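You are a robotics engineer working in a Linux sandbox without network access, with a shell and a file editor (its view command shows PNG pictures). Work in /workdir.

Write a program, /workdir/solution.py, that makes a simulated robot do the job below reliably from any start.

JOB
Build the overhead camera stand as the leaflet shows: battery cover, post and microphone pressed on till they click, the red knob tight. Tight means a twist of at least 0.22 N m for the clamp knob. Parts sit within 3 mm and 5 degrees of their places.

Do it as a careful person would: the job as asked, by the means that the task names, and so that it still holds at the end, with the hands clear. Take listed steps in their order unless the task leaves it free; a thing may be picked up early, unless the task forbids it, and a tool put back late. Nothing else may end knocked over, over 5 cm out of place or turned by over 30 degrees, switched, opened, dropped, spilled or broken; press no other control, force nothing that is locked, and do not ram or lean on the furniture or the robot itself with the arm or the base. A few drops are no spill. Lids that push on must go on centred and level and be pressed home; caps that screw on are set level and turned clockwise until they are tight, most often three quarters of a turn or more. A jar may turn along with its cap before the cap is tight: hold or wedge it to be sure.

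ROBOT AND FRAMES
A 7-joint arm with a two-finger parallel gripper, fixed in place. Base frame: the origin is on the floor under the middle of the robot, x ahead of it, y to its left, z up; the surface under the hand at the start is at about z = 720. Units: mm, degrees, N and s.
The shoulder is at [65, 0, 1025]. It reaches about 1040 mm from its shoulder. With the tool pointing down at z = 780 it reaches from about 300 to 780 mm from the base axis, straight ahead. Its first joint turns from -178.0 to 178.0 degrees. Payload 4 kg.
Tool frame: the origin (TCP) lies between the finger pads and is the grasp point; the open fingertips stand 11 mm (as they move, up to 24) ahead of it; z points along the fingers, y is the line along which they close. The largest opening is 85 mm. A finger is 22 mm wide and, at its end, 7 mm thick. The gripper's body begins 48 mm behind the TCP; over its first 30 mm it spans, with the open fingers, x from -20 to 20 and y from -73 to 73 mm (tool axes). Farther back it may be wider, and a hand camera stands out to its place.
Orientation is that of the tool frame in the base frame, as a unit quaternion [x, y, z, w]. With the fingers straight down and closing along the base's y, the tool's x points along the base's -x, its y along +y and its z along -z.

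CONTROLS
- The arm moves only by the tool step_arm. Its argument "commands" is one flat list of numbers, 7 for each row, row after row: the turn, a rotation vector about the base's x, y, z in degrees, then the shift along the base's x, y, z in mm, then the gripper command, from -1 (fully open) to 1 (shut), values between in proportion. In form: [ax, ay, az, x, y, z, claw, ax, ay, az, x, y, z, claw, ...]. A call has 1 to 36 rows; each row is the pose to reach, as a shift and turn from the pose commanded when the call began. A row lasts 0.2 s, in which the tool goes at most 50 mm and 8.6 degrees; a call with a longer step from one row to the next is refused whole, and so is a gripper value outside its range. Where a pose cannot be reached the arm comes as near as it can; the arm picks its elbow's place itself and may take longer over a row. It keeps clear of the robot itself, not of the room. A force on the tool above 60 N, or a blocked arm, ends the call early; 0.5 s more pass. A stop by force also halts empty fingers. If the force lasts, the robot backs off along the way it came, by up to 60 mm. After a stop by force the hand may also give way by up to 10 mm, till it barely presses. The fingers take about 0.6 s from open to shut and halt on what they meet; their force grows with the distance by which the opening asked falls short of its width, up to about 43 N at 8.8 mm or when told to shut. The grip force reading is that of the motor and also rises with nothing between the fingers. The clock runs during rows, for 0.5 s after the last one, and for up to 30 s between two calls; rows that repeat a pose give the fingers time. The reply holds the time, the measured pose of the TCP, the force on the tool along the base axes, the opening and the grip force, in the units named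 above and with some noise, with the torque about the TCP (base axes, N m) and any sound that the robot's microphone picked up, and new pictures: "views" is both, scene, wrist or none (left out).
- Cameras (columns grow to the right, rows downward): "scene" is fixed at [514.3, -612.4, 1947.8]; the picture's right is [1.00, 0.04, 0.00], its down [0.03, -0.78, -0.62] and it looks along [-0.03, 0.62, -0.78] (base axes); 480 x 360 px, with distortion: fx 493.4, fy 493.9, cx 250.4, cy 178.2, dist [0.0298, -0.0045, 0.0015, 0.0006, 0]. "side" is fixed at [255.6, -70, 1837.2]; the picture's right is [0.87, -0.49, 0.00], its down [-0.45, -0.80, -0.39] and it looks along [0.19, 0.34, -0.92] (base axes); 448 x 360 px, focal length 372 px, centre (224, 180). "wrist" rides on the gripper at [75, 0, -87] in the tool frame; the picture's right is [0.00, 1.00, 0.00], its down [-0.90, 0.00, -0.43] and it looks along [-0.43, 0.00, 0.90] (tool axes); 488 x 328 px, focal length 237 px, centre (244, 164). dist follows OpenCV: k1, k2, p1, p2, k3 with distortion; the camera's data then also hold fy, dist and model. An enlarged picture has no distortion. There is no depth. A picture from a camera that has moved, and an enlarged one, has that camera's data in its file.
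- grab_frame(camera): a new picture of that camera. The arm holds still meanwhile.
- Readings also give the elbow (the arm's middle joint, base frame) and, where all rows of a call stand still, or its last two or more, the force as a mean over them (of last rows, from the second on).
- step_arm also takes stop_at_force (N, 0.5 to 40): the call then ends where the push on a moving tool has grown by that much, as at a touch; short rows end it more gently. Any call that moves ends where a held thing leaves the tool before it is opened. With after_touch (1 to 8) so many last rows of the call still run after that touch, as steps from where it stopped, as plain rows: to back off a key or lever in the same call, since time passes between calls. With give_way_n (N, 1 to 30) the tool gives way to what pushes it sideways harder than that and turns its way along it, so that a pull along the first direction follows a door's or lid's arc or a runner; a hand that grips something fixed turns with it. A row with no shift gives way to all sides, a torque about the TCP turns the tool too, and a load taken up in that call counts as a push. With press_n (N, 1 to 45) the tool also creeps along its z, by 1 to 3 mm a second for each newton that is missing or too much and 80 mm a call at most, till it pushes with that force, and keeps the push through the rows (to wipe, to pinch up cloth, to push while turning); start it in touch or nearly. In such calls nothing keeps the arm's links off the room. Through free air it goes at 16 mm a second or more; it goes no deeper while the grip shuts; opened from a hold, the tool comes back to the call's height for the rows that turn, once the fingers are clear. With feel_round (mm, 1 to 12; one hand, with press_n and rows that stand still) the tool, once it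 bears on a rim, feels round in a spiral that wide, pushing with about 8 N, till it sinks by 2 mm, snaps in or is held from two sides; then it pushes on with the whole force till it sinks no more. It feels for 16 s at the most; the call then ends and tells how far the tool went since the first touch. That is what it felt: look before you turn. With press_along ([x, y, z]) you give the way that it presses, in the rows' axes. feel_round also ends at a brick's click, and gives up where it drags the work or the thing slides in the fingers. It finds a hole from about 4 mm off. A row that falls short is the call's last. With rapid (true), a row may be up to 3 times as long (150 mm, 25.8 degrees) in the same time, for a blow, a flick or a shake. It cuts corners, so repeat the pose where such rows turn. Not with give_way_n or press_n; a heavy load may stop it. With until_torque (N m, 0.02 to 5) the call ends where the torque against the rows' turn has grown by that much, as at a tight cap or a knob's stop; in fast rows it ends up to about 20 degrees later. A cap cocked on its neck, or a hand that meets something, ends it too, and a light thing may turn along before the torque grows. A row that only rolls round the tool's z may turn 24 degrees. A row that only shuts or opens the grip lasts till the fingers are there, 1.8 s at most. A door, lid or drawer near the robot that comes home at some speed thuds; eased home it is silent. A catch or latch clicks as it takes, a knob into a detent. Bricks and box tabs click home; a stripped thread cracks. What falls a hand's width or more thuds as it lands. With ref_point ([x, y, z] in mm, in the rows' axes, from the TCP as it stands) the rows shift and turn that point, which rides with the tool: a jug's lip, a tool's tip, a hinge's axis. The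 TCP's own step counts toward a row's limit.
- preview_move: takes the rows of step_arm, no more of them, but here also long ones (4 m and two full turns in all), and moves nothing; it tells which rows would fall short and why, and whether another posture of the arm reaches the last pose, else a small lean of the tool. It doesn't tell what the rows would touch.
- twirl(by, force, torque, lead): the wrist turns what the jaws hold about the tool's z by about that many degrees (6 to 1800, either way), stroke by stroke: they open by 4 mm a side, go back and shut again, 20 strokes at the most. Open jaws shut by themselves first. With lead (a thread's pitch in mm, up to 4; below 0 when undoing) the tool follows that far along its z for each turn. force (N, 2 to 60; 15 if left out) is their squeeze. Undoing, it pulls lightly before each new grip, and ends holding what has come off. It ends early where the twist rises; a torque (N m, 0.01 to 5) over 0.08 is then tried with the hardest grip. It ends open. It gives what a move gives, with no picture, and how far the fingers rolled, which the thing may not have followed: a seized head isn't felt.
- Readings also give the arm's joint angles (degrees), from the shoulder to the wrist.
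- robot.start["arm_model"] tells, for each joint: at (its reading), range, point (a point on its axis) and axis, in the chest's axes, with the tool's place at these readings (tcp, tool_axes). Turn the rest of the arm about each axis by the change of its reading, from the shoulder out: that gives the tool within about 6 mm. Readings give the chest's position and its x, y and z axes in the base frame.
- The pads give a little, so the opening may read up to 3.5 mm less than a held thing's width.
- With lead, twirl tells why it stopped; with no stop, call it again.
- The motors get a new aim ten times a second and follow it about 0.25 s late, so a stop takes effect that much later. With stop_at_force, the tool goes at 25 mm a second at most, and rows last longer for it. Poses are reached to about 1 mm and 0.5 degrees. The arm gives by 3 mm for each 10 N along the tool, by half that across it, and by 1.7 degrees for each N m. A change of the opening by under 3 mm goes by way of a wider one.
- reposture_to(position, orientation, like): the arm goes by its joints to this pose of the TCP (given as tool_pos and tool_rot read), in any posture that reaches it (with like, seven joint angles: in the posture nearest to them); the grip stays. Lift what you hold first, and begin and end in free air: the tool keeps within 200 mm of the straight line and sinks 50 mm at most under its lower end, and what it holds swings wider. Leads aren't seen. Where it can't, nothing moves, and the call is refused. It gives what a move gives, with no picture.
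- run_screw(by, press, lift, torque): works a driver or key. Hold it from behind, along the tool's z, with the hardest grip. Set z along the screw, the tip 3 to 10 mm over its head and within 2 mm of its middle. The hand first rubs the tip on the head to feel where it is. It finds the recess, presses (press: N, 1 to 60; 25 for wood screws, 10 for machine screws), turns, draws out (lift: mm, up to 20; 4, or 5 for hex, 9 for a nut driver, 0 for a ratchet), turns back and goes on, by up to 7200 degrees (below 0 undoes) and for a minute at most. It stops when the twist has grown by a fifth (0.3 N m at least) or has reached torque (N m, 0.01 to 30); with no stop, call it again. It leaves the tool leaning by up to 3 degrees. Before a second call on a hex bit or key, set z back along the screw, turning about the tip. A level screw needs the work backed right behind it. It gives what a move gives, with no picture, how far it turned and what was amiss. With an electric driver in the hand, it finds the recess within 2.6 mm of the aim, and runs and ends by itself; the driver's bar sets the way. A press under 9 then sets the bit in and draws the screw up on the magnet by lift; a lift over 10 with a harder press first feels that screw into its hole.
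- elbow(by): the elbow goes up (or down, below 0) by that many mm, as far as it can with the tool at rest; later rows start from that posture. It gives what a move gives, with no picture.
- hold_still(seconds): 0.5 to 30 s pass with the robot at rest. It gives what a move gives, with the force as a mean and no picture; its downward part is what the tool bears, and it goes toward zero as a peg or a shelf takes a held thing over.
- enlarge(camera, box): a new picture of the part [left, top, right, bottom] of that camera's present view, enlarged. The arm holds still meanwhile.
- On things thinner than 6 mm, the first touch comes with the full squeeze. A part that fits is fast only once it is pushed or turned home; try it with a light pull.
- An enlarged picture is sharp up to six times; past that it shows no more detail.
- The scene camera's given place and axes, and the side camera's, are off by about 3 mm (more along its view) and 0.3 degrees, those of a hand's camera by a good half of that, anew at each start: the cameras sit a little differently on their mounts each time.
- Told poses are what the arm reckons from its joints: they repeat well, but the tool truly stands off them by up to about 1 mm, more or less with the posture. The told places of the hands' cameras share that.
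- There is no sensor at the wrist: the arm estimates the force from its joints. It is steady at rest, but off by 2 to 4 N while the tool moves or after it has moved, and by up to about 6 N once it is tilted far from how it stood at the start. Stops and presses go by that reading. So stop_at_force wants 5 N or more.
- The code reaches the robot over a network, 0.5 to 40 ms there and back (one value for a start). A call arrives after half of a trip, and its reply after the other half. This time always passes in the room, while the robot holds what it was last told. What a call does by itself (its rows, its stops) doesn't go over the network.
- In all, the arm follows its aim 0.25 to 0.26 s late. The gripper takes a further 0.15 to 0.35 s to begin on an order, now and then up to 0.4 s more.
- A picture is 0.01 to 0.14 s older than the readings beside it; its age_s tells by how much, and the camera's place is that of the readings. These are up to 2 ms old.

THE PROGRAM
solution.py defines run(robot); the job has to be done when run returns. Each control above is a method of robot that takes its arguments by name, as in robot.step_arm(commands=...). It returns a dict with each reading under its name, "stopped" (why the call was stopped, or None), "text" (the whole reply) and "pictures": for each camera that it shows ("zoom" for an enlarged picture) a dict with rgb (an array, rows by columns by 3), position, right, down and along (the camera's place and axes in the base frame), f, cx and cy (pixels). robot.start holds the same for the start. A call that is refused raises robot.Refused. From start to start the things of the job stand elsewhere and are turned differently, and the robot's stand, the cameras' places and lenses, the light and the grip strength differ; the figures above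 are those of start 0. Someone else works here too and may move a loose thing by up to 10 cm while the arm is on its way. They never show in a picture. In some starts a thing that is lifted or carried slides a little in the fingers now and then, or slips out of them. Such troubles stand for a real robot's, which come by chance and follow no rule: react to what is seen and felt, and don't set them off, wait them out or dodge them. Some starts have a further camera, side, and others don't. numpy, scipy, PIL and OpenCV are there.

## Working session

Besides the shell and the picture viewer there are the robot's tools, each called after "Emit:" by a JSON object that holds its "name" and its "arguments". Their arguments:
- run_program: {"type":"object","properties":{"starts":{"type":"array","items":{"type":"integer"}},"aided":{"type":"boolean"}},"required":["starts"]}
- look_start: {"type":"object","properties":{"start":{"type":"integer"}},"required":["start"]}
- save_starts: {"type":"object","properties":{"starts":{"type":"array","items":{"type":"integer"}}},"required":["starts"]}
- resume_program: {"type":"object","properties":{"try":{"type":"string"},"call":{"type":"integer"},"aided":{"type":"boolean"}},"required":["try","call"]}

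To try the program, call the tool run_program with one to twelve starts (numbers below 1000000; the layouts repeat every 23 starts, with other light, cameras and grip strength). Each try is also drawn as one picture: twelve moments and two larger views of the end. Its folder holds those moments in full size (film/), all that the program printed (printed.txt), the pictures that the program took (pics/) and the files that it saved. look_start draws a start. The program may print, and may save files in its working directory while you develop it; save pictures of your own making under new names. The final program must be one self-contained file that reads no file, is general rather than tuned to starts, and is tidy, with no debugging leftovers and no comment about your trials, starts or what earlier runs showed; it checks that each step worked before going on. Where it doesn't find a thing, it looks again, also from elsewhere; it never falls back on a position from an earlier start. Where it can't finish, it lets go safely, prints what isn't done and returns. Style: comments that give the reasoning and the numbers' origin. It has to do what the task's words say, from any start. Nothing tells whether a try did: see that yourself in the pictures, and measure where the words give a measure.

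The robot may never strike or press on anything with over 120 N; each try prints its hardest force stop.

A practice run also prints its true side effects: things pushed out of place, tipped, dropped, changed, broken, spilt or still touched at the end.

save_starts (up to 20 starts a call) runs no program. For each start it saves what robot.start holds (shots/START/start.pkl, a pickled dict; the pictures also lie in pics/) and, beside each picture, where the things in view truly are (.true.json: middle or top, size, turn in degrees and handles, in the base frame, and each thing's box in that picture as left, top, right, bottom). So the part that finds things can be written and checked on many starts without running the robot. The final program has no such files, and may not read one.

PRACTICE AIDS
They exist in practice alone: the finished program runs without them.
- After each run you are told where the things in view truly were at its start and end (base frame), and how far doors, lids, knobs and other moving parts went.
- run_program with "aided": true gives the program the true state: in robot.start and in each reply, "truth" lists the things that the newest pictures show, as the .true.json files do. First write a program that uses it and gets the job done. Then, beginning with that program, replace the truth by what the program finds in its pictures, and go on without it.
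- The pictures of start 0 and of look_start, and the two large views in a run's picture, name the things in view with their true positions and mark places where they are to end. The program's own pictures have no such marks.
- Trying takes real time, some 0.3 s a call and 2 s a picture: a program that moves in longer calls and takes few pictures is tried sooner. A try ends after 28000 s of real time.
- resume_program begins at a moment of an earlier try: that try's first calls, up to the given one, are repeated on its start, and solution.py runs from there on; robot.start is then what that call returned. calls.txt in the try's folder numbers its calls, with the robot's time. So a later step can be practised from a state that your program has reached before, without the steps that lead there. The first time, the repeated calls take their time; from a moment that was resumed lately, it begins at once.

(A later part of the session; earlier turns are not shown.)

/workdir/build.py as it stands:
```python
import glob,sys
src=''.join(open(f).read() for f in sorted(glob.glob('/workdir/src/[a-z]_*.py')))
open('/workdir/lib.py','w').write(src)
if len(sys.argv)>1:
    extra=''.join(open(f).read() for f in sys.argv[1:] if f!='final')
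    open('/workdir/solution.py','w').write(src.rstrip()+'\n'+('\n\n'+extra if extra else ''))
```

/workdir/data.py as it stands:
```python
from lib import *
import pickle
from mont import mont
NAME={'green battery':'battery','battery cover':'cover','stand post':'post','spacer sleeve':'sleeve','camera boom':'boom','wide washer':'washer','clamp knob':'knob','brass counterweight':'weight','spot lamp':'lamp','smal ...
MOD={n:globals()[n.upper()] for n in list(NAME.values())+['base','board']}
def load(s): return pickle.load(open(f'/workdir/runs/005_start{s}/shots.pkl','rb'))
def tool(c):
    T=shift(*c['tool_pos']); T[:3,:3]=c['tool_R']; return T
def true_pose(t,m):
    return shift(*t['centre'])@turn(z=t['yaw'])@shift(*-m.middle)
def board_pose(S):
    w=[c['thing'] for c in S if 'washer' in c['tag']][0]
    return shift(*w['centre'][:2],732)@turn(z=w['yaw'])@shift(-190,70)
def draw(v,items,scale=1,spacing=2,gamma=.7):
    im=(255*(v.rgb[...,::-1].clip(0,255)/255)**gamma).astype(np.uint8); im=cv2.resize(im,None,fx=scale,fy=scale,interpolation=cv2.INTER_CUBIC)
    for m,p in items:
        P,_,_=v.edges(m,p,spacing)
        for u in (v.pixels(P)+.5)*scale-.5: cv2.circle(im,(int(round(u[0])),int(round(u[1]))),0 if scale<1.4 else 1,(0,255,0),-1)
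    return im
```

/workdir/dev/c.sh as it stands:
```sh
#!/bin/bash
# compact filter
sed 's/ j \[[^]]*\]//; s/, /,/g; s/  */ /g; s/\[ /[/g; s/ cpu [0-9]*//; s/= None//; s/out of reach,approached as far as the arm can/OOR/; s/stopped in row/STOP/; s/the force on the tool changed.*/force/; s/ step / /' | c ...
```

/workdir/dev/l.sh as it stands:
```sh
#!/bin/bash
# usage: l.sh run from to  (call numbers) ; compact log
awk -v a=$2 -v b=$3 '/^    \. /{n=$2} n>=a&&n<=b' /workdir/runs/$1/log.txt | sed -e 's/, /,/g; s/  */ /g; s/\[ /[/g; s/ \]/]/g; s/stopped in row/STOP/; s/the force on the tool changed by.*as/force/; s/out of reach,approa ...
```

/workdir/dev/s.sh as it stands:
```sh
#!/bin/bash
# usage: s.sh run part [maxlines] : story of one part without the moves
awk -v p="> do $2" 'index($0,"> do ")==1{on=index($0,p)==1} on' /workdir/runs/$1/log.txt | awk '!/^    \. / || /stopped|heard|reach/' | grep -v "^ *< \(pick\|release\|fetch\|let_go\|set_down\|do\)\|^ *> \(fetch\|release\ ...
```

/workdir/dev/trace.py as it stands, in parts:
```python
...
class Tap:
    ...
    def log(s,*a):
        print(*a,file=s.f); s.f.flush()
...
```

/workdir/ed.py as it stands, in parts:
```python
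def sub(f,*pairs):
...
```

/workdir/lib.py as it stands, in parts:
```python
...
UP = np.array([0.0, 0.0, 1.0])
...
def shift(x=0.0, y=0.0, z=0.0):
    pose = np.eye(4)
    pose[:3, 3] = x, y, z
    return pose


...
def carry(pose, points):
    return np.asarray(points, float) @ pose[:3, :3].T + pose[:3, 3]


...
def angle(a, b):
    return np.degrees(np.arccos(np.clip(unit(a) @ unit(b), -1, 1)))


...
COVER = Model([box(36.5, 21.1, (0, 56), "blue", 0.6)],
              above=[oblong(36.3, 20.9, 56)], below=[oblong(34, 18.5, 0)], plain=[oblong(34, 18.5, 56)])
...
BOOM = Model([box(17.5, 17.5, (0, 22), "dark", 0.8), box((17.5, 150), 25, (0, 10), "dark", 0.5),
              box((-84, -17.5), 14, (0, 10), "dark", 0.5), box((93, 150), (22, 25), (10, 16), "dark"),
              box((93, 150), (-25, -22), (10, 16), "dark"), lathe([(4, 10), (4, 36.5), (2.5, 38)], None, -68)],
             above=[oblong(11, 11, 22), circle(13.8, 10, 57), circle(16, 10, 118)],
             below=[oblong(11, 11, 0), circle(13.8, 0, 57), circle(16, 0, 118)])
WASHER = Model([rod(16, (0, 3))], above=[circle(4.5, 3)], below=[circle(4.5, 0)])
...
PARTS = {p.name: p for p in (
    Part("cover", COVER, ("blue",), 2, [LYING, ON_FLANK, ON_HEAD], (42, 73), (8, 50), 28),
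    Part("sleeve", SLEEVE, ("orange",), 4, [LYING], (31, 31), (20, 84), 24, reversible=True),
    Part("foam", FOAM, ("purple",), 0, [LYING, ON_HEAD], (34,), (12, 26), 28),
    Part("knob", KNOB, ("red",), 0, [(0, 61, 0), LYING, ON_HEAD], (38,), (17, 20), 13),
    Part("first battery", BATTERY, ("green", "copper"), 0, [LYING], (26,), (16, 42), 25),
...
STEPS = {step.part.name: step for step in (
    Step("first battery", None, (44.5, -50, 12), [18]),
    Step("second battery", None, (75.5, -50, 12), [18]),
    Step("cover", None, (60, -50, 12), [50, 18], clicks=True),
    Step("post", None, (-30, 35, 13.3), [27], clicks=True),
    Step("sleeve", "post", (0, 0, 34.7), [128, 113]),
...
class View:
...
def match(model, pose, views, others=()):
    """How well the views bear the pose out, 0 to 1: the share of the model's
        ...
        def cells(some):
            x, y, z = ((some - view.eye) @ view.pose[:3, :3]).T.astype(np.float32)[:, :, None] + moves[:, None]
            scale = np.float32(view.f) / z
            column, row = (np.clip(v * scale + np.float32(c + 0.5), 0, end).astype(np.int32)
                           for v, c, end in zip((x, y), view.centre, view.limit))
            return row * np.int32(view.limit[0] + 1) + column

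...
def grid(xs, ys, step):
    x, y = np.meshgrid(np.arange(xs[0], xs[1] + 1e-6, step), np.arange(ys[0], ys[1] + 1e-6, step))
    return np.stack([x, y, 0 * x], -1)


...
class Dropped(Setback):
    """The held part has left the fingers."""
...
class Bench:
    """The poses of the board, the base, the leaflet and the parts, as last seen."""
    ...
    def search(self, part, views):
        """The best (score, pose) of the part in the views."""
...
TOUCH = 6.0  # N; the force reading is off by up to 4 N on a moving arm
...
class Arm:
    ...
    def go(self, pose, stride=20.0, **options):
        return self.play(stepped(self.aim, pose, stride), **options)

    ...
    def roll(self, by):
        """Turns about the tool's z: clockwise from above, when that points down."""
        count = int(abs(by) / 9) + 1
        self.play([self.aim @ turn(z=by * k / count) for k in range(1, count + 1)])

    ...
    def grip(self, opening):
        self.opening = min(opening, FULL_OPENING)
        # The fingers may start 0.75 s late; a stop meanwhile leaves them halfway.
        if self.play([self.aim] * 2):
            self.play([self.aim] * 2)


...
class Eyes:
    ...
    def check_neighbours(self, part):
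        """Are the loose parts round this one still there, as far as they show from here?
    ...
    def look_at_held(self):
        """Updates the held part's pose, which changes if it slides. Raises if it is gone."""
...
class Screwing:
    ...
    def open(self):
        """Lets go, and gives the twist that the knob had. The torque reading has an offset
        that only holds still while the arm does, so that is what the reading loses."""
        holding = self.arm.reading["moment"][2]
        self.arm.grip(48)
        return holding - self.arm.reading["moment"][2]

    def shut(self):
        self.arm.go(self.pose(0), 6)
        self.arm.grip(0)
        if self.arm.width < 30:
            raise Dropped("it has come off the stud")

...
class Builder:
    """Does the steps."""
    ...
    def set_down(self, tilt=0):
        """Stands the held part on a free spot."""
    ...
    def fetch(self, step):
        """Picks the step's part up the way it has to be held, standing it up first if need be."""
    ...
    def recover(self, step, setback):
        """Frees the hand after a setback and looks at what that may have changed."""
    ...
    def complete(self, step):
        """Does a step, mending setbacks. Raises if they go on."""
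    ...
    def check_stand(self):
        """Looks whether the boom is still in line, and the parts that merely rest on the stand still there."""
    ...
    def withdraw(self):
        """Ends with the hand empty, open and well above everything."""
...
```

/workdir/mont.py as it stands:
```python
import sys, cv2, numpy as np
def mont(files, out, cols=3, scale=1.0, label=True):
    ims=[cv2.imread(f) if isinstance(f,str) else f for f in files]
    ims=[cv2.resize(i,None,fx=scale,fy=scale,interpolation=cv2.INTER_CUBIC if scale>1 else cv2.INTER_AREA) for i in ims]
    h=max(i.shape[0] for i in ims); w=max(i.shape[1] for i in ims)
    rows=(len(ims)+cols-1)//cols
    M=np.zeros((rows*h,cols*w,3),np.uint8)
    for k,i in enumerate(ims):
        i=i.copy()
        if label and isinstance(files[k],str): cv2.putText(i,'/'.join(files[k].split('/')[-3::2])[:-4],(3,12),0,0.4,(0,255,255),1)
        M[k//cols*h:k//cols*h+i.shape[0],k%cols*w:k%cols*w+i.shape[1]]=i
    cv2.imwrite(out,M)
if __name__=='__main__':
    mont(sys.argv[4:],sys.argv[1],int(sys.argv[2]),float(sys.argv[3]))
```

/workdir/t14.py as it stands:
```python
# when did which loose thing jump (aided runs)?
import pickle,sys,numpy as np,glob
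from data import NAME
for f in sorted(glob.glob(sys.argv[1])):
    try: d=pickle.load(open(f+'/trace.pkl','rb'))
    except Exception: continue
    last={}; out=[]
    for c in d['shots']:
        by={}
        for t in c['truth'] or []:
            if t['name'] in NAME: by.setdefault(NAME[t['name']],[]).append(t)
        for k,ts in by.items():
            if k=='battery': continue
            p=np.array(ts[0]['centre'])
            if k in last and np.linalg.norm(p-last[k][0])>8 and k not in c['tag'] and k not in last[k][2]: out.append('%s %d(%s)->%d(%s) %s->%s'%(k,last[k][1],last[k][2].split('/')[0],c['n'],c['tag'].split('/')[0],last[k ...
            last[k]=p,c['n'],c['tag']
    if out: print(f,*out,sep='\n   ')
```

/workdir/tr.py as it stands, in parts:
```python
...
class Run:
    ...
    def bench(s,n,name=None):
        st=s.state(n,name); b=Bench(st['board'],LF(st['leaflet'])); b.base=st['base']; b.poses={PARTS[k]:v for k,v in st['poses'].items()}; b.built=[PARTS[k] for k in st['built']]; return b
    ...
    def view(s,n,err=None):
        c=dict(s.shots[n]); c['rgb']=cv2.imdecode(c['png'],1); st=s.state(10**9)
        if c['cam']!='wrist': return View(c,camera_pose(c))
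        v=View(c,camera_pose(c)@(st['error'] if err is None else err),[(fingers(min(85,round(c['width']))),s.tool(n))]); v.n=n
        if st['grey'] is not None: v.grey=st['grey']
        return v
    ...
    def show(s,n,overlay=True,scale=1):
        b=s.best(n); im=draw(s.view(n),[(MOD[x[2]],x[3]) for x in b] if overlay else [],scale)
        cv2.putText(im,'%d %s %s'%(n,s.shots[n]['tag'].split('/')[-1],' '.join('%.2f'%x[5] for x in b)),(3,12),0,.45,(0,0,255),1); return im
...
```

```bash
cd /workdir && cat > tmp/q.py <<'E'
import glob,re,collections
S=collections.defaultdict(list)
for f in sorted(glob.glob('runs/0[23]*/log.txt')):
    L=open(f).read().split('\n')
    for i,l in enumerate(L):
        m=re.match(r' *< inspect (.*?) = (\w+)',l)
        if m:
            ms=[]; j=i-1
            while 'match' in L[j]: ms.insert(0,L[j]); j-=1
            if ms:
                sc=[float(x.split()[2]) for x in ms]
                e=re.search(r'ERR \[(.*?)\]',ms[0]); e=max(abs(float(v)) for v in e[1].split()) if e else -1
                S[m[1]].append((sc[0],max(sc[1:] or [0]),m[2][0],round(e),f[5:8]+'_'+f.split('start')[1].split('/')[0]))
for k,v in S.items():
    v.sort(); print(k,len(v),'median',v[len(v)//2][0]); print('   ',v[:9])
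E
python3 tmp/q.py
```

```text
post 3 median 0.7
    [(0.62, 0.62, 'T', 1, '020_1'), (0.7, 0.7, 'T', 2, '020_27'), (0.72, 0.73, 'T', 1, '020_10')]
sleeve 52 median 0.82
    [(0.72, 0.72, 'T', 1, '031_57'), (0.74, 0.73, 'T', 0, '023_9'), (0.74, 0.74, 'T', 1, '023_12'), (0.74, 0.75, 'T', 0, '031_56'), (0.74, 0.76, 'T', 1, '022_12'), (0.75, 0.76, 'T', 0, '037_67'), (0.75, 0.78, 'T', 1, '022_6'), (0.77, 0.77, 'T', -1, '035_21'), (0.77, 0.77, 'T', -1, '035_40')]
boom 52 median 0.71
    [(0.08, 0.11, 'F', 131, '024_23'), (0.37, 0.36, 'T', 19, '031_57'), (0.6, 0.59, 'T', 2, '022_12'), (0.61, 0.6, 'T', 1, '024_12'), (0.62, 0.61, 'T', 1, '023_12'), (0.64, 0.64, 'T', 1, '031_50'), (0.64, 0.66, 'T', 1, '024_33'), (0.65, 0.65, 'T', -1, '035_21'), (0.65, 0.65, 'T', 1, '031_53')]
washer 48 median 0.88
    [(0.37, 0.43, 'T', 18, '038_68'), (0.79, 0.9, 'T', 1, '021_9'), (0.8, 0.89, 'T', 1, '023_23'), (0.8, 0.89, 'T', 1, '031_49'), (0.8, 0.9, 'T', 1, '023_9'), (0.8, 0.92, 'T', 1, '024_33'), (0.81, 0.87, 'T', 1, '020_27'), (0.81, 0.9, 'T', 1, '021_27'), (0.82, 0.88, 'T', 1, '022_26')]
knob 2 median 0.69
    [(0.68, 0.67, 'T', 0, '020_10'), (0.69, 0.7, 'T', 1, '020_1')]
mic 10 median 0.82
    [(0.2, 0.23, 'F', -1, '032_18'), (0.79, 0.79, 'T', -1, '032_18'), (0.8, 0.8, 'T', -1, '032_18'), (0.8, 0.8, 'T', 1, '031_50'), (0.81, 0.82, 'T', 0, '020_10'), (0.82, 0.82, 'T', 1, '031_50'), (0.83, 0.83, 'T', 0, '020_1'), (0.84, 0.85, 'T', 1, '031_50'), (0.86, 0.86, 'T', 1, '037_60')]
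first battery 50 median 0.75
    [(0.68, 0.69, 'T', -1, '035_40'), (0.7, 0.7, 'T', 1, '037_61'), (0.71, 0.71, 'T', 1, '022_8'), (0.72, 0.72, 'T', 0, '038_64'), (0.73, 0.73, 'T', -1, '035_20'), (0.73, 0.73, 'T', 1, '021_27'), (0.73, 0.73, 'T', 1, '024_33'), (0.73, 0.73, 'T', 1, '038_63'), (0.74, 0.73, 'T', 1, '038_68')]
second battery 49 median 0.75
    [(0.7, 0.7, 'T', 1, '031_50'), (0.71, 0.71, 'T', -1, '035_22'), (0.71, 0.71, 'T', 1, '022_12'), (0.71, 0.72, 'T', 2, '023_12'), (0.72, 0.72, 'T', -1, '035_21'), (0.73, 0.73, 'T', -1, '035_40'), (0.73, 0.73, 'T', 0, '031_56'), (0.73, 0.73, 'T', 0, '038_64'), (0.73, 0.73, 'T', 1, '021_27')]
weight 49 median 0.72
    [(0.14, 0.16, 'F', 13, '038_68'), (0.14, 0.7, 'F', 11, '038_68'), (0.14, 0.7, 'F', 13, '038_68'), (0.15, 0.16, 'F', 13, '038_68'), (0.15, 0.18, 'F', 13, '038_68'), (0.15, 0.71, 'F', 13, '038_68'), (0.15, 0.72, 'F', 14, '038_68'), (0.17, 0.7, 'F', 11, '038_68'), (0.53, 0.53, 'T', 1, '037_61')]
lamp 40 median 0.8
    [(0.67, 0.67, 'T', 2, '031_51'), (0.68, 0.68, 'T', 1, '024_30'), (0.71, 0.71, 'T', -1, '035_22'), (0.71, 0.71, 'T', 1, '022_2'), (0.71, 0.71, 'T', 1, '038_62'), (0.72, 0.72, 'T', 1, '024_24'), (0.75, 0.75, 'T', 0, '023_25'), (0.76, 0.76, 'T', -1, '035_20'), (0.76, 0.77, 'T', 1, '037_61')]
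camera 40 median 0.78
    [(0.3, 0.87, 'F', 15, '038_48'), (0.67, 0.67, 'T', -1, '035_20'), (0.67, 0.68, 'T', 1, '023_9'), (0.69, 0.68, 'T', 1, '021_27'), (0.69, 0.69, 'T', 1, '024_30'), (0.7, 0.7, 'T', 1, '021_9'), (0.7, 0.7, 'T', 1, '022_6'), (0.72, 0.71, 'T', 1, '031_50'), (0.72, 0.72, 'T', -1, '032_13')]
foam 82 median 0.16
    [(0.02, 0.03, 'F', 75, '023_23'), (0.02, 0.06, 'F', 128, '022_8'), (0.03, 0.03, 'F', 200, '022_6'), (0.03, 0.03, 'F', 201, '022_6'), (0.03, 0.05, 'F', 110, '022_2'), (0.03, 0.06, 'F', 110, '022_2'), (0.03, 0.06, 'F', 110, '022_2'), (0.03, 0.07, 'F', 160, '022_6'), (0.03, 0.07, 'F', 161, '022_6')]
```

```bash
cd /workdir && cat >> tmp/q.py <<'E'
print([x[0] for x in S['foam'] if x[2]=='T'])
print([x[0] for x in S['weight'] if x[2]=='T'][:10])
C=collections.defaultdict(list)
for f in sorted(glob.glob('runs/0[3]*/log.txt')):
    t=open(f).read()
    for blk in re.findall(r'> check_stand(.*?)< check_stand',t,re.S):
        blk=blk.split('< boom_miss')[-1]
        seen=set()
        for n,s in re.findall(r'match (\w+) ([\d.]+)',blk):
            if n not in seen: seen.add(n); C[n].append(float(s))
for k,v in C.items(): print(k,sorted(v)[:8],len(v))
E
python3 tmp/q.py | tail -7; dev/l.sh 038_start63 274 281 | dev/c.sh 150;  M=" zzz" dev/s.sh 038_start63 knob 40 | tail -24; grep -B4 "< inspect boom" runs/031_start57/log.txt | cut -c1-120
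```

```text
    [(0.02, 0.03, 'F', 75, '023_23'), (0.02, 0.06, 'F', 128, '022_8'), (0.03, 0.03, 'F', 200, '022_6'), (0.03, 0.03, 'F', 201, '022_6'), (0.03, 0.05, 'F', 110, '022_2'), (0.03, 0.06, 'F', 110, '022_2'), (0.03, 0.06, 'F', 110, '022_2'), (0.03, 0.07, 'F', 160, '022_6'), (0.03, 0.07, 'F', 161, '022_6')]
[0.54, 0.55, 0.56, 0.59, 0.6, 0.6, 0.6, 0.6, 0.6, 0.61, 0.61, 0.62, 0.62, 0.63, 0.63, 0.64, 0.65, 0.66, 0.66, 0.67, 0.67, 0.67, 0.68, 0.68, 0.69, 0.69, 0.69, 0.7, 0.71, 0.71, 0.71, 0.74, 0.74, 0.75]
[0.53, 0.57, 0.62, 0.62, 0.63, 0.65, 0.66, 0.67, 0.67, 0.68]
weight [0.64, 0.67, 0.68, 0.69, 0.69, 0.69, 0.69, 0.69] 22
lamp [0.58, 0.59, 0.61, 0.61, 0.63, 0.63, 0.64, 0.66] 22
camera [0.59, 0.6, 0.6, 0.61, 0.62, 0.64, 0.67, 0.68] 22
foam [0.54, 0.56, 0.56, 0.57, 0.57, 0.57, 0.58, 0.59] 22
 . 274 14 t 419.8 [768.8,51.5,803.6] F [-0.4,2.7,-1.3] Mz -0.11 w 62.9 0.1 
 < check_neighbours knob = True 
 match knob 0.67 ERR [-0.5 1.7 0.1] tilt 0.0/0 yaw 33.3/-34.0
 . 277 4 9.0 t 421.2 [768.9,51.5,785.7] F [0.5,1.7,-0.2] Mz 0.03 w 62.9 0.0 
 . 278 5 9.0 t 422.8 [768.1,51.8,768.3] F [0.4,1.7,0.2] Mz 0.05 w 62.9 0.0 
 . 279 2 t 424.5 [768.2,51.9,768.5] F [0.0,2.4,-0.2] Mz 0.05 w 0.0 24.1 
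 . 280 2 t 426.0 [768.2,51.9,768.5] F [0.2,2.3,-0.4] Mz 0.07 w 62.0 0.1 
 . 281 2 t 426.9 [767.7,52.0,804.1] F [-2.5,0.8,-0.7] Mz -0.12 w 62.4 0.0 
 ! pick SETBACK the fingers didn't close on it
 ! fetch SETBACK the fingers didn't close on it
! do SETBACK the fingers didn't close on it
> recover knob the fingers didn't close on it @ 281
 > back_off 0 @ 281
 < back_off 0  
 < find_base  ERR [-0.2 0.8 0.4] tilt 0.0/0 yaw -44.9/-45.0
< recover knob  
> do knob @ 285
 match knob 0.01 ERR [14.8 -59. -6.2] tilt 2.5/0 yaw -57.8/-38.0
 < search knob = 0.00 None 
 < look_closely knob = False 
 < search knob = 0.75 [748.6 116.2 732.1]/0 ERR [0.6 1.2 0.1] tilt 0.0/0 yaw -152.2/-38.0
 < look_round [768. 52. 745.]  
 match knob 0.63 ERR [1. 0.7 -0.2] tilt 1.9/0 yaw 105.1/-38.0
 match knob 0.65 ERR [0.9 0.8 0. ] tilt 0.0/0 yaw 104.4/-38.0
 < look_closely knob = True 
 < fitting_grip knob = grip(pitch 0 tcp [0. 0. 36.] open 62 lift [0. 0. 35.]) 
 > pick knob grip(pitch 0 tcp [0. 0. 36.] open 62 lift [0. 0. 35.]) @ 297
 < check_neighbours knob = True 
 match knob 0.63 ERR [0.8 0.4 0.1] tilt 0.0/0 yaw 104.4/-38.0
 > take_aim knob @ 304
 match post 0.85 ERR [0.3 1. 1.2] tilt 0.1/0 yaw -45.3/45.0
 < look_at_host post  
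 match knob 0.78 ERR [0.2 1.2 0.7] tilt 0.3/0 yaw -15.1/113.0
 match knob 0.78 ERR [0.2 1.2 0.8] tilt 0.4/0 yaw -15.1/113.0
 < look_at_held  held [-0.7 0.2 35.8] [0.5 0.1]
 < take_aim knob = [514.7 360.9 940.5]/180 ERR [0.3 1. 1.2] tilt 0.1/0 yaw -45.3/45.0
 > lower knob [514.7 360.9 940.5]/180 @ 308
 < lower knob = True 
    . 392 step 4 t 795.4 [532.5, 334.5, 1076.6] F [-1.6, 1.5, 2.0] Mz 0.11 w 50.5 0.1 j [28, 37, -26, 52, 25, 90, 105]  
    . 394 step 6 t 797.6 [454.4, 278.0, 1047.1] F [-0.2, 1.0, 0.2] Mz -0.04 w 50.5 0.0 j [11, 4, -32, 115, 33, 27, 104] 
       match boom 0.37 ERR [ 1.9 -1.5 18.7] tilt 1.1/175 yaw -44.2/-44.0
       match boom 0.36 ERR [ 1.1 -1.1 19. ] tilt 4.0/175 yaw -44.2/-44.0
 < inspect boom = True cpu 1 
```

```bash
cd /workdir && grep -c "check_neighbours.*True" runs/038*/log.txt; grep "check_neighbours.*False" runs/038*/log.txt; grep -h "come down" runs/038*/log.txt | head; python3 t14.py 'runs/038*' 2>&1 | tail -30
```

```text
runs/038_start47/log.txt:2
runs/038_start48/log.txt:22
runs/038_start62/log.txt:18
runs/038_start63/log.txt:15
runs/038_start64/log.txt:23
runs/038_start68/log.txt:22
runs/038_start68
   washer 679(do:weight)->687(do:weight) [425 454 894]->[422 456 886]
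```

```bash
cd /workdir && cat tr.py; OMP_NUM_THREADS=1 python3 tr.py 038_start47 88 104 106; dev/l.sh 038_start47 103 108 | dev/c.sh
```

```text
from lib import *
import pickle,sys,time
from mont import mont
from data import draw
np.set_printoptions(suppress=True,precision=2,linewidth=150)
MOD={k.lower():v for k,v in list(globals().items()) if isinstance(v,Model)}
def LF(l): return l if l[2,2]<.6 else l@turn(x=90)
class Run:
    def __init__(s,name):
        d=pickle.load(open(f'/workdir/runs/{name}/trace.pkl','rb')); s.shots={c['n']:c for c in d['shots']}; s.states=d['states']; s.fits=d['fits']
    def state(s,n,name=None):
        ks=[k for k in s.states if k[0]<=n and name in (None,k[1])]
        return s.states[ks[-1]]
    def bench(s,n,name=None):
        st=s.state(n,name); b=Bench(st['board'],LF(st['leaflet'])); b.base=st['base']; b.poses={PARTS[k]:v for k,v in st['poses'].items()}; b.built=[PARTS[k] for k in st['built']]; return b
    def tool(s,n):
        c=s.shots[n]; T=shift(*c['tool_pos']); T[:3,:3]=c['tool_R']; return T
    def view(s,n,err=None):
        c=dict(s.shots[n]); c['rgb']=cv2.imdecode(c['png'],1); st=s.state(10**9)
        if c['cam']!='wrist': return View(c,camera_pose(c))
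        v=View(c,camera_pose(c)@(st['error'] if err is None else err),[(fingers(min(85,round(c['width']))),s.tool(n))]); v.n=n
        if st['grey'] is not None: v.grey=st['grey']
        return v
    def ns(s,tag): return [n for n,c in s.shots.items() if tag in c['tag']]
    def best(s,n):
        f=[f for f in s.fits if n in f[4]]
        by={}
        for x in f:
            if x[2] not in by or x[5]>by[x[2]][5]: by[x[2]]=x
        return list(by.values())
    def show(s,n,overlay=True,scale=1):
        b=s.best(n); im=draw(s.view(n),[(MOD[x[2]],x[3]) for x in b] if overlay else [],scale)
        cv2.putText(im,'%d %s %s'%(n,s.shots[n]['tag'].split('/')[-1],' '.join('%.2f'%x[5] for x in b)),(3,12),0,.45,(0,0,255),1); return im
if __name__=='__main__':
    ims=[]
    for a in sys.argv[1:]:
        if 'start' in a: R=Run(a)
        elif a.lstrip('-').isdigit(): ims.append(R.show(abs(int(a)),a[0]!='-'))
        else: ims+=[R.show(n) for n in R.ns(a)]
    mont(ims[:12],'tmp/v.png',3 if len(ims)!=4 else 2)
 . 103 11 t 185.0 [-15.5,622.4,1036.3] F [-1.6,-0.8,-1.3] Mz -0.03 w 12.0 0.0 
 . 105 14 t 188.9 [58.7,471.2,986.9] F [-0.4,1.5,-1.0] Mz -0.03 w 12.0 0.1 
 < search first battery = 0.00 None 
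 < look_round [-15. 622. 803.]  
< recover first battery  
> do first battery @ 106
 > fetch first battery @ 106
 . 107 9 t 191.6 [39.2,618.0,1031.1] F [-0.4,-1.0,0.5] Mz -0.04 w 12.0 0.0 
```

View /workdir/tmp/v.png

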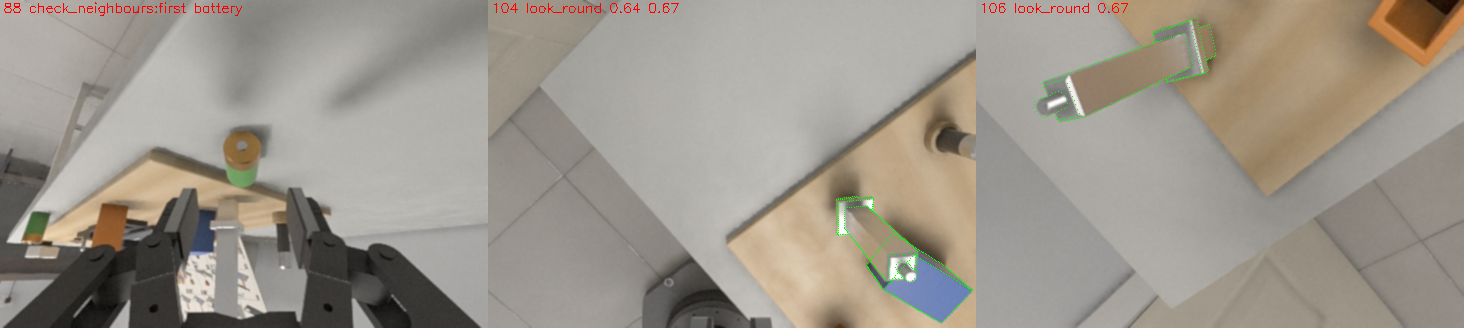

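```bash
cd /workdir && cp -r src bak/src_038 && cat ed.py && cat > tmp/e.py <<'E'
from ed import sub
sub('f','''        spots = carry(bench.board, grid((-500, 500), (-120, 120), 20).reshape(-1, 3))
''','''        cells = grid((-500, 500), (-120, 120), 20).reshape(-1, 3)
        spots = carry(bench.board, cells)
''','''        # The table's edges aren't known, so the board is preferred.
        off_board = spots[:, 2] < bench.board[2, 3] - 6
        cost = np.linalg.norm(spots - near, axis=1) + 6 * np.maximum(70 - room, 0) + 120 * off_board
''','''        # What slips may roll. The table ends just before the board, and its other edges aren't known.
        risk = 2.5 * np.maximum(20 - cells[:, 1], 0) + 120 * (spots[:, 2] < bench.board[2, 3] - 6)
        cost = np.linalg.norm(spots - near, axis=1) + 6 * np.maximum(70 - room, 0) + risk
''')
sub('d','''# Parts that are there match by 0.45 to 0.9; look-alikes by a third at the most.
FOUND, SURE, GONE = 0.4, 0.62, 0.22
''','''# Parts that are there match by 0.45 to 0.9; look-alikes by a third at the most.
FOUND, SURE, GONE = 0.4, 0.62, 0.22
SEATED = 0.46  # in its place a part matches by over 0.5, and the empty place by up to 0.4
''','''        wide = {PARTS["cover"]: COVER.solids[0], PARTS["boom"]: BOOM.solids[1]}
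        return [(solid, self.poses[part]) for part, solid in wide.items() if part in self.built]
''','''        wide = {PARTS["cover"]: COVER.solids, PARTS["boom"]: BOOM.solids[1:3]}
        return [(solid, self.poses[part]) for part in wide if part in self.built for solid in wide[part]]
''','''            if flat_score > (0.9 if can_lean else 0.6) * score or angle(nearest, upward) < 2:
''','''            # A tilt that lifts its rim by under 2 mm is the fit's own error.
            if flat_score > (0.9 if can_lean else 0.6) * score or angle(nearest, upward) < max(2, 100 / model.radius):
''')
sub('h','''        if astray or score < GONE or np''','''        if astray or score < SEATED or np''',
'''        tool = pose @ grip.tool
        stop = arm.go(tool @ shift(z=-grip.standoff / 2), 5''','''        tool = pose @ grip.tool
        # Lying flat, the washer is only caught if the fingertips sweep the bench as they shut.
        if model is WASHER and grip.depth < part.depth / 2:
            tool = tool @ shift(z=1.5)
        stop = arm.go(tool @ shift(z=-grip.standoff / 2), 5''')
sub('f','''        self.standoff = depth + (22 if pitch == 0 and height == part.top else 50)
''','''        self.depth, self.standoff = depth, depth + (22 if pitch == 0 and height == part.top else 50)
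''')
E
python3 -c "exec(open('tmp/e.py').read())" && python3 build.py && cat > tmp/q.py <<'E'
from tr import *
R=Run('038_start68')
print([(n,c['tag']) for n,c in R.shots.items() if 388<n<404])
b=R.bench(394,'inspect'); W=PARTS['washer']; b.poses.pop(W,None); b.last_seen[W]=np.array([443,430,930.])
ns=[n for n in R.ns('inspect:washer')]
views=[R.view(n) for n in ns]
print([t for t in R.shots[ns[0]]['truth'] if 'washer' in t['name']])
t=time.time(); s,p=b.search(W,views); print(s,carry(p,WASHER.middle),angle(p[:3,2],UP),time.time()-t)
ns2=[n for n in R.ns('find_base') if 388<n<396]
s,p=b.search(W,[R.view(n) for n in ns2]); print(s,carry(p,WASHER.middle),angle(p[:3,2],UP),time.time()-t)
print(b.poses[PARTS['boom']])
mont([R.show(n) for n in ns+ns2],'tmp/v.png',2)
E
OMP_NUM_THREADS=1 python3 -c "exec(open('tmp/q.py').read())"
```

```text
def sub(f,*pairs):
    import glob
    p=glob.glob('/workdir/src/%s_*.py'%f)[0] if len(f)==1 else f; s=open(p).read()
    for a,b in zip(pairs[::2],pairs[1::2]):
        if isinstance(a,tuple):
            i=s.index(a[0]); j=s.index(a[1],i+1) if a[1] else len(s); s=s[:i]+b+s[j:]
        else:
            assert s.count(a)==1,(s.count(a),a)
            s=s.replace(a,b)
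    open(p,'w').write(s)
[(392, 'recover:washer/find_base'), (394, 'recover:washer/find_base'), (396, 'recover:washer/inspect:washer'), (398, 'recover:washer/inspect:washer'), (400, 'do:knob/fetch:knob/look_closely:knob'), (402, 'do:knob/fetch:knob/look_closely:knob')]
[{'name': 'wide washer', 'centre': [427.0, 448.0, 895.0], 'size': [32.0, 32.0, 3.0], 'yaw': 27.0, 'tilt': 25, 'foot_top_z': [885.0, 905.0]}]
0.8028277593680881 [426.69 448.68 896.05] 24.363228804919558 0.505225419998169
0.49523977345990006 [424.38 448.11 884.53] 8.67484011839808 3.2650771141052246
[[  0.71   0.7   -0.   443.08]
 [ -0.7    0.71   0.   430.84]
 [  0.     0.     1.   872.31]
 [  0.     0.     0.     1.  ]]
```

View /workdir/tmp/v.png

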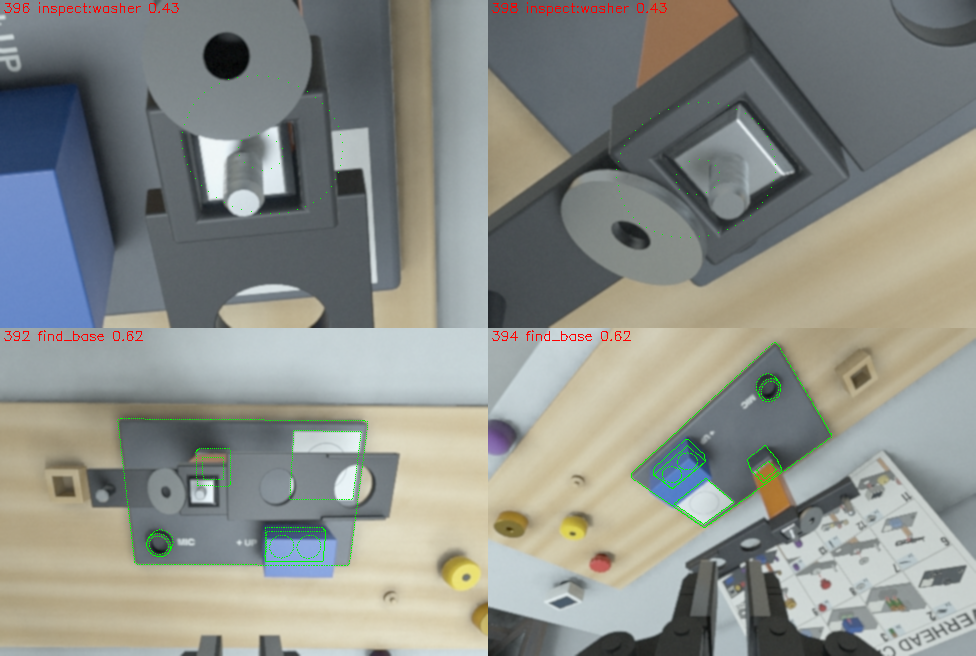

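```bash
cd /workdir && cat dev/x4.py; grep -n "^ *38[5-9]\|^ *30[01]\|^ *31[12]" runs/038_start68/calls.txt | cut -c1-120
```

```text
def run(robot):
    arm=Arm(robot); arm.opening=48; T=arm.pose; w=0
    arm.aim=shift(z=0)@T
    for k in range(7):
        arm.go(T@turn(z=w)); arm.grip(0); w+=7
        arm.play([shift(z=-PUSH)@T@turn(z=w-7),shift(z=-PUSH)@T@turn(z=w)]); r=arm.reading; give=turn_between(arm.aim,arm.pose)[2]
        arm.grip(48); print(w,round(r['moment'][2]-arm.reading['moment'][2],2),round(give/1.7,2),r['wrist_force'],r.get('heard'),arm.reading.get('heard'))
    arm.go(shift(z=40)@arm.aim)
300:300 641.4 s step_arm
301:301 642.9 s step_arm
311:311 659.2 s step_arm
312:312 659.3 s enlarge
385:385 781.0 s enlarge
386:386 782.0 s step_arm
387:387 782.9 s step_arm
388:388 784.2 s step_arm
389:389 785.5 s step_arm
```

```bash
cd /workdir && cat dev/x2.py | head -50; cat dev/x1.py | head -30
```

```text
_fetch=Builder.fetch
def fetch(s,step):
    if step.part.model is WASHER and not hasattr(s,'flat'):
        s.flat=1; s.eyes.locate(step.part); s.stand_up(step.part)
    return _fetch(s,step)
Builder.fetch=fetch
def boom_yaw(b,tag):
    B=b.bench; P=PARTS['boom']
    views=b.eyes.look(carry(B.poses[P],BOOM.skin.dots[::7]),20,280,2)
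    p=B.poses[P]
    for r in (12,4): p=fit(BOOM,p,views,(1,2,3,1,1,1),r,B.things(P),p)
    base=fit(BASE,B.base,views,(.02,.02,.5,1.5,1.5,.2),4,B.things(BASE))
    TAP.stack.append('x'); m=match(BOOM,p,views,B.things(P)); TAP.stack.pop()
    B.poses[P]=p; y=wrapped(heading(p[:3,0])-heading(B.base[:3,0]))
    TAP.log('## %s boom yaw %.2f (base now %.2f) pitch %.1f m %.2f'%(tag,y,heading(base[:3,0])-heading(B.base[:3,0]),np.degrees(p[2,0]),m),b.arm.sounds); return y
def push(b,y,goal):
    arm=b.arm; B=b.bench; P=PARTS['boom']
    tool=min((B.poses[P]@shift(125,0,2+fingertips(70))@turn(z=s)@DOWNWARD for s in (0,180)),key=lambda t:abs(posture(t)[3]))
    travel(arm,Planner(B),shift(z=35)@tool,70); arm.go(tool,5)
    side=B.poses[P][:3,1]*np.sign(goal-y); far=10+136*np.radians(abs(goal-y)); out=[]
    for d in [*np.arange(6,far,1.5),far]:
        arm.go(shift(*d*side)@tool,3); f=-np.array(arm.reading['wrist_force'])@side
        out.append('%.1f/%.1f:%.1f'%(d,(arm.pose-tool)[:3,3]@side,f))
        if f>12: break
    TAP.log('## push',*out,arm.sounds)
    arm.go(shift(*(d-10)*side)@tool,3); arm.go(shift(z=35)@arm.aim,10)
def _run(robot):
    global FOAM_GRIP
    b=Builder(robot); b.eyes.find_bench(); b.eyes.calibrate(); b.eyes.survey(); arm=b.arm; B=b.bench
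    S={s.part.name:s for s in STEPS}
    def attempt(f):
        for _ in range(3):
            try: return f()
            except Setback as e: print(e); b.let_go(str(e))
        raise RuntimeError
    for n in ('post','sleeve','boom','washer'): attempt(lambda:b.do(S[n]))
```

```bash
cd /workdir && cat > dev/res.py <<'E'
def restore(robot,run,n,name=None):
    d=pickle.load(open(f'/workdir/runs/{run}/trace.pkl','rb'))['states']
    st=d[[k for k in d if k[0]<=n and name in (None,k[1])][-1]]
    b=Builder(robot); e=b.eyes; B=e.bench=Bench(st['board'],st['leaflet']); B.base=st['base']
    B.poses={PARTS[k]:v for k,v in st['poses'].items()}; B.built=[PARTS[k] for k in st['built']]
    e.mount_error,e.grey=st['error'],st['grey']; b.arm.opening=st['opening']; b.arm.part=PARTS.get(st['part']); b.arm.held=st['held']
    return b
E
cat > dev/x4.py <<'E'
def _run(robot):
    b=restore(robot,'038_start68',387,'recover'); W=STEPS['washer']
    b.recover(W,Dropped('x'))
    try: b.fetch(W)
    except Setback as e: print('first',e); b.recover(W,e); b.fetch(W)
    for k in range(6):
        try:
            if b.arm.part: b.set_down()
            b.fetch(W); b.eyes.look_at_held(); print('held',np.round(b.arm.held[:3,3],1),b.arm.reading['width'])
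        except Setback as e: print(k,e); b.recover(W,e)
    if b.arm.part: b.set_down()
    b.complete(W); b.withdraw()
E
python3 build.py dev/trace.py dev/res.py dev/x4.py
```

```text
(no output)
```

Emit:
{"name": "resume_program", "arguments": {"try": "038_start68", "call": 387, "aided": true}}

```text
start 68: the program ran to its end; ended at 849 s after 47 calls; force stops 0; side effects: none; picture: runs/039_start68/film.png
truly, at the start (base frame, mm): green battery middle [280.0, 652.0, 757.0], turned 117.0 degrees; green battery middle [349.0, 573.0, 757.0], turned 86.0 degrees; spacer sleeve middle [201.0, 542.0, 778.0], turned 127.0 degrees; camera boom middle [301.0, 269.0, 751.0], turned -60.0 degrees; wide washer middle [487.0, 162.0, 741.0], turned -45.0 degrees; brass counterweight middle [562.0, 52.0, 743.0], turned -128.0 degrees; spot lamp middle [566.0, 141.0, 748.0], turned 53.0 degrees; small camera middle [762.0, 74.0, 742.0], turned -63.0 degrees; foam windscreen middle [419.0, 87.0, 740.0], turned 66.0 degrees; battery cover middle [131.0, 458.0, 760.0], turned -30.0 degrees; stand post middle [126.0, 658.0, 801.0], turned 156.0 degrees; clamp knob middle [664.0, 161.0, 745.0], turned -87.0 degrees; pencil microphone middle [204.0, 643.0, 769.0], turned -45.0 degrees
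truly, at the end (base frame, mm): green battery middle [437.0, 318.0, 769.0], turned 96.0 degrees; green battery middle [459.0, 297.0, 769.0], turned -19.0 degrees; spacer sleeve middle [445.0, 430.0, 826.0], turned 136.0 degrees; camera boom middle [468.0, 407.0, 890.0], turned -45.0 degrees; wide washer middle [413.0, 448.0, 888.0], turned 29.0 degrees; brass counterweight middle [562.0, 52.0, 743.0], turned -128.0 degrees; spot lamp middle [566.0, 141.0, 748.0], turned 53.0 degrees; small camera middle [762.0, 74.0, 742.0], turned -63.0 degrees; foam windscreen middle [419.0, 87.0, 740.0], turned 66.0 degrees; battery cover middle [448.0, 307.0, 772.0], turned 135.0 degrees; stand post middle [445.0, 431.0, 826.0], turned 135.0 degrees; clamp knob middle [664.0, 161.0, 745.0], turned -87.0 degrees; pencil microphone middle [204.0, 643.0, 769.0], turned -45.0 degrees; camera stand base middle [441.0, 385.0, 752.0], turned -45.0 degrees; camera parts board middle [402.0, 346.0, 740.0], turned -45.0 degrees; camera stand leaflet middle [661.0, 586.0, 853.0], turned -39.0 degrees
truly, parts that move: door lever turns from 0 (shut) to 40 (open) degrees: -0 at the start, -0 to -0 on the way, -0 at the end
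first the fingers didn't close on it
 in g
    try: r=f(self,*a,**k)
           ~^^^^^^^^^^^^^
  File "solution.py", line 1906, in fetch
    return self.pick(part, grip)
           ~~~~~~~~~^^^^^^^^^^^^
  File "solution.py", line 2318, in g
    try: r=f(self,*a,**k)
           ~^^^^^^^^^^^^^
  File "solution.py", line 1808, in pick
    raise Setback("the fingers didn't close on it")
<run_path>.Setback: the fingers didn't close on it
```

```bash
cd /workdir; dev/l.sh 039_start68 8 47 | dev/c.sh 150 | grep -v "^ *< \(fetch\|pick\)\|back_off\|match base"
```

```text
 . 9 9 t 796.4 [424.7,455.8,1014.9] F [-0.6,0.6,0.3] Mz -0.09 w 12.0 0.1 
 . 11 17 t 800.4 [475.8,434.9,1015.0] F [0.2,0.3,-0.6] Mz 0.11 w 12.0 0.1 
 match washer 0.38 ERR [14.6 -18. 4.6] tilt 4.2/25 yaw -44.9/27.0
 match washer 0.43 ERR [17.2 -10.9 2.7] tilt 13.3/25 yaw -103.0/27.0
 < inspect washer = False 
 . 13 4 t 801.9 [497.1,419.9,1032.0] F [0.4,0.7,-1.5] Mz -0.07 w 12.0 0.1 
 . 15 19 t 806.3 [410.3,473.2,1032.1] F [0.7,-0.1,-0.4] Mz -0.13 w 12.0 0.1 
 < look_round [444. 431. 896.]  
< recover washer  
> fetch washer @ 16
 . 17 7 t 808.4 [397.9,446.3,1043.8] F [0.1,1.0,-0.3] Mz 0.02 w 12.0 0.0 
 . 19 17 t 812.4 [458.7,453.4,1048.9] F [1.5,1.1,-1.1] Mz 0.0 w 12.0 0.1 
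 match washer 0.36 ERR [15.4 -10.2 1.5] tilt 16.2/25 yaw -90.9/27.0
 < search washer = 0.77 [425.4 446.9 890.2]/23 ERR [-2. -0.6 -3.5] tilt 23.4/25 yaw 126.7/27.0
 . 21 2 t 813.7 [439.1,463.4,1044.2] F [0.4,1.1,0.3] Mz 0.0 w 12.0 0.2 
 . 23 17 t 817.7 [378.4,454.1,1037.1] F [2.1,2.2,-1.0] Mz -0.1 w 12.0 0.2 
 match washer 0.85 ERR [-0.6 0.3 1.1] tilt 25.4/25 yaw 131.7/27.0
 < look_closely washer = True 
 < fitting_grip washer = grip(pitch 0 tcp [0. 0. 23.] open 56 lift [0. 0. 35.]) 
 > pick washer grip(pitch 0 tcp [0. 0. 23.] open 56 lift [0. 0. 35.]) @ 24
 . 25 11 t 820.6 [412.8,464.2,938.5] F [0.6,1.4,-0.5] Mz 0.0 w 56.0 0.1 
 < check_neighbours washer = True 
 match washer 0.91 ERR [-0.5 0.7 1.3] tilt 25.4/25 yaw 131.7/27.0
 . 27 3 9.0 t 821.8 [417.6,459.3,925.5] F [0.6,-0.6,-0.5] Mz 0.06 w 56.0 0.0 
 . 28 4 9.0 t 823.1 [420.6,455.0,914.6] F [-0.8,-0.4,0.6] Mz 0.03 w 56.0 0.1 
 . 29 2 t 824.8 [419.5,455.5,915.1] F [-0.3,1.7,1.8] Mz 0.0 w 0.0 33.9 
 . 30 2 t 826.5 [419.9,455.3,914.7] F [0.0,0.7,-0.4] Mz -0.06 w 56.0 0.0 
 . 31 2 t 827.4 [412.6,463.3,938.3] F [0.4,0.5,-0.5] Mz 0.01 w 56.0 0.1 
 ! pick SETBACK the fingers didn't close on it
! fetch SETBACK the fingers didn't close on it
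> recover washer the fingers didn't close on it @ 31
 . 32 4 t 828.7 [412.8,463.5,968.2] F [-1.6,1.5,0.1] Mz -0.01 w 56.0 0.1 
 . 33 5 t 830.3 [436.8,397.5,1097.9] F [1.5,0.1,-0.2] Mz -0.06 w 56.0 0.1 
 . 35 8 t 832.5 [259.8,303.8,1037.5] F [0.1,1.9,-0.6] Mz -0.09 w 56.0 0.0 
 < find_base  ERR [0.3 -0.1 0.2] tilt 0.1/0 yaw -45.0/-45.0
< recover washer  
> fetch washer @ 36
 . 37 9 t 835.9 [385.0,471.6,1042.4] F [2.4,1.6,-1.3] Mz -0.24 w 56.0 0.1 
 . 39 17 t 839.9 [444.0,459.4,1049.4] F [0.1,0.6,0.4] Mz 0.0 w 56.0 0.2 
 match washer 0.91 ERR [-0.2 0.2 1.6] tilt 20.7/21 yaw 130.4/26.0
 < look_closely washer = True 
 < fitting_grip washer = grip(pitch 0 tcp [0. 0. 23.] open 56 lift [0. 0. 35.]) 
 > pick washer grip(pitch 0 tcp [0. 0. 23.] open 56 lift [0. 0. 35.]) @ 40
 . 41 11 t 842.8 [409.9,462.3,940.4] F [1.3,0.8,0.7] Mz -0.13 w 56.0 0.1 
 < check_neighbours washer = True 
 match washer 0.84 ERR [-0.9 0.8 1.6] tilt 20.7/21 yaw 130.5/26.0
 . 43 3 9.0 t 843.9 [413.0,458.6,926.3] F [1.3,0.3,-1.0] Mz 0.04 w 56.0 0.0 
 . 44 4 9.0 t 845.2 [416.4,455.2,915.0] F [0.9,0.3,-0.3] Mz 0.11 w 56.0 0.0 
 . 45 2 t 846.9 [416.3,455.3,915.4] F [0.7,0.2,-0.6] Mz 0.1 w 0.0 28.1 
 . 46 2 t 848.4 [416.3,455.2,915.4] F [1.0,0.2,-1.1] Mz 0.04 w 56.4 0.0 
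 . 47 2 t 849.3 [409.7,462.2,939.2] F [0.2,1.2,0.8] Mz -0.19 w 56.4 0.2 
 ! pick SETBACK the fingers didn't close on it
! fetch SETBACK the fingers didn't close on it
Traceback (most recent call last):
 File "solution.py",line 2369,in _run
 try: b.fetch(W)
 ~~~~~~~^^^
 File "solution.py",line 2318,in g
 try: r=f(self,*a,**k)
 ~^^^^^^^^^^^^^
 File "solution.py",line 1906,in fetch
 return self.pick(part,grip)
 ~~~~~~~~~^^^^^^^^^^^^
 File "solution.py",line 2318,in g
 try: r=f(self,*a,**k)
 ~^^^^^^^^^^^^^
 File "solution.py",line 1808,in pick
 raise Setback("the fingers didn't close on it")
<run_path>.Setback: the fingers didn't close on it

During handling of the above exception,another exception occurred:

Traceback (most recent call last):
 File "solution.py",line 2356,in run
 try: _run(TAP)
 ~~~~^^^^^
 File "solution.py",line 2370,in _run
 except Setback as e: print('first',e); b.recover(W,e); b.fetch(W)
 ~~~~~~~^^^
 File "solution.py",line 2318,in g
 try: r=f(self,*a,**k)
 ~^^^^^^^^^^^^^
 File "solution.py",line 1906,in fetch
 return self.pick(part,grip)
 ~~~~~~~~~^^^^^^^^^^^^
 File "solution.py",line 2318,in g
 try: r=f(self,*a,**k)
 ~^^^^^^^^^^^^^
 File "solution.py",line 1808,in pick
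 raise Setback("the fingers didn't close on it")
<run_path>.Setback: the fingers didn't close on it
```

```bash
cd /workdir && cat > tmp/e.py <<'E'
from ed import sub
sub('h','''        # Lying flat, the washer is only caught if the fingertips sweep the bench as they shut.
        if model is WASHER and grip.depth < part.depth / 2:
            tool = tool @ shift(z=1.5)
''','','''        # The foam takes 2 N for''','''        if model is WASHER and grip.depth < part.depth:
            # Off its peg, so thin a thing is only caught with the fingertips down on what it lies on.
            arm.grip(min(grip.opening, grip.width + 10))
            arm.go(tool @ shift(z=part.depth - grip.depth), 1, stop_at_force=TOUCH)
        # The foam takes 2 N for''','''        if abs(arm.width + squeeze - grip.width) > 4:
''','''        if abs(arm.width + squeeze - grip.width) > 4:
            bench.snags.append(tool)
''')
E
python3 -c "exec(open('tmp/e.py').read())" && cat > dev/x4.py <<'E'
def _run(robot):
    b=restore(robot,'038_start68',387,'recover'); W=STEPS['washer']
    b.recover(W,Dropped('x'))
    for k in range(8):
        try:
            if b.arm.part: b.set_down()
            b.fetch(W); b.eyes.look_at_held(); print('held',np.round(b.arm.held[:3,3],1),b.arm.reading['width'])
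        except Setback as e: print(k,e); b.recover(W,e)
    if b.arm.part: b.set_down()
    b.complete(W); b.withdraw()
E
python3 build.py dev/trace.py dev/res.py dev/x4.py
```

```text
(no output)
```

Emit:
{"name": "resume_program", "arguments": {"try": "038_start68", "call": 387, "aided": true}}

```text
start 68: the program ran to its end; ended at 1203 s after 258 calls; force stops 0; side effects: none; picture: runs/040_start68/film.png
truly, at the start (base frame, mm): green battery middle [280.0, 652.0, 757.0], turned 117.0 degrees; green battery middle [349.0, 573.0, 757.0], turned 86.0 degrees; spacer sleeve middle [201.0, 542.0, 778.0], turned 127.0 degrees; camera boom middle [301.0, 269.0, 751.0], turned -60.0 degrees; wide washer middle [487.0, 162.0, 741.0], turned -45.0 degrees; brass counterweight middle [562.0, 52.0, 743.0], turned -128.0 degrees; spot lamp middle [566.0, 141.0, 748.0], turned 53.0 degrees; small camera middle [762.0, 74.0, 742.0], turned -63.0 degrees; foam windscreen middle [419.0, 87.0, 740.0], turned 66.0 degrees; battery cover middle [131.0, 458.0, 760.0], turned -30.0 degrees; stand post middle [126.0, 658.0, 801.0], turned 156.0 degrees; clamp knob middle [664.0, 161.0, 745.0], turned -87.0 degrees; pencil microphone middle [204.0, 643.0, 769.0], turned -45.0 degrees
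truly, at the end (base frame, mm): spacer sleeve middle [445.0, 430.0, 826.0], turned 136.0 degrees; camera boom middle [468.0, 407.0, 890.0], turned -45.0 degrees; brass counterweight middle [562.0, 52.0, 743.0], turned -128.0 degrees; spot lamp middle [566.0, 141.0, 748.0], turned 53.0 degrees; small camera middle [762.0, 74.0, 742.0], turned -63.0 degrees; foam windscreen middle [419.0, 87.0, 740.0], turned 66.0 degrees; battery cover middle [448.0, 307.0, 772.0], turned 135.0 degrees; stand post middle [445.0, 431.0, 826.0], turned 135.0 degrees; clamp knob middle [664.0, 161.0, 745.0], turned -87.0 degrees; pencil microphone middle [204.0, 643.0, 769.0], turned -45.0 degrees; camera stand base middle [441.0, 385.0, 752.0], turned -45.0 degrees; camera stand leaflet middle [661.0, 586.0, 853.0], turned -39.0 degrees; camera parts board middle [402.0, 346.0, 740.0], turned -45.0 degrees
0 the fingers didn't close on it
1 the fingers didn't close on it
2 the fingers didn't close on it
3 there is no room to grip it
4 there is no room to grip it
5 the fingers didn't close on it
6 there is no room to grip it
7 there is no room to grip it
washer: there is no room to grip it
washer: there is no room to grip it
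washer: there is no room to grip it
washer: there is no room to grip it
washer: there is no room to grip it
washer: there is no room to grip it
washer: there is no room to grip it
washer: there is no room to grip it
  File "solution.py", line 2320, in g
    try: r=f(self,*a,**k)
           ~^^^^^^^^^^^^^
  File "solution.py", line 2128, in do
    self.fetch(step)
    ~~~~~~~~~~^^^^^^
  File "solution.py", line 2320, in g
    try: r=f(self,*a,**k)
           ~^^^^^^^^^^^^^
  File "solution.py", line 1913, in fetch
    raise Setback("there is no room to grip it")
<run_path>.Setback: there is no room to grip it
```

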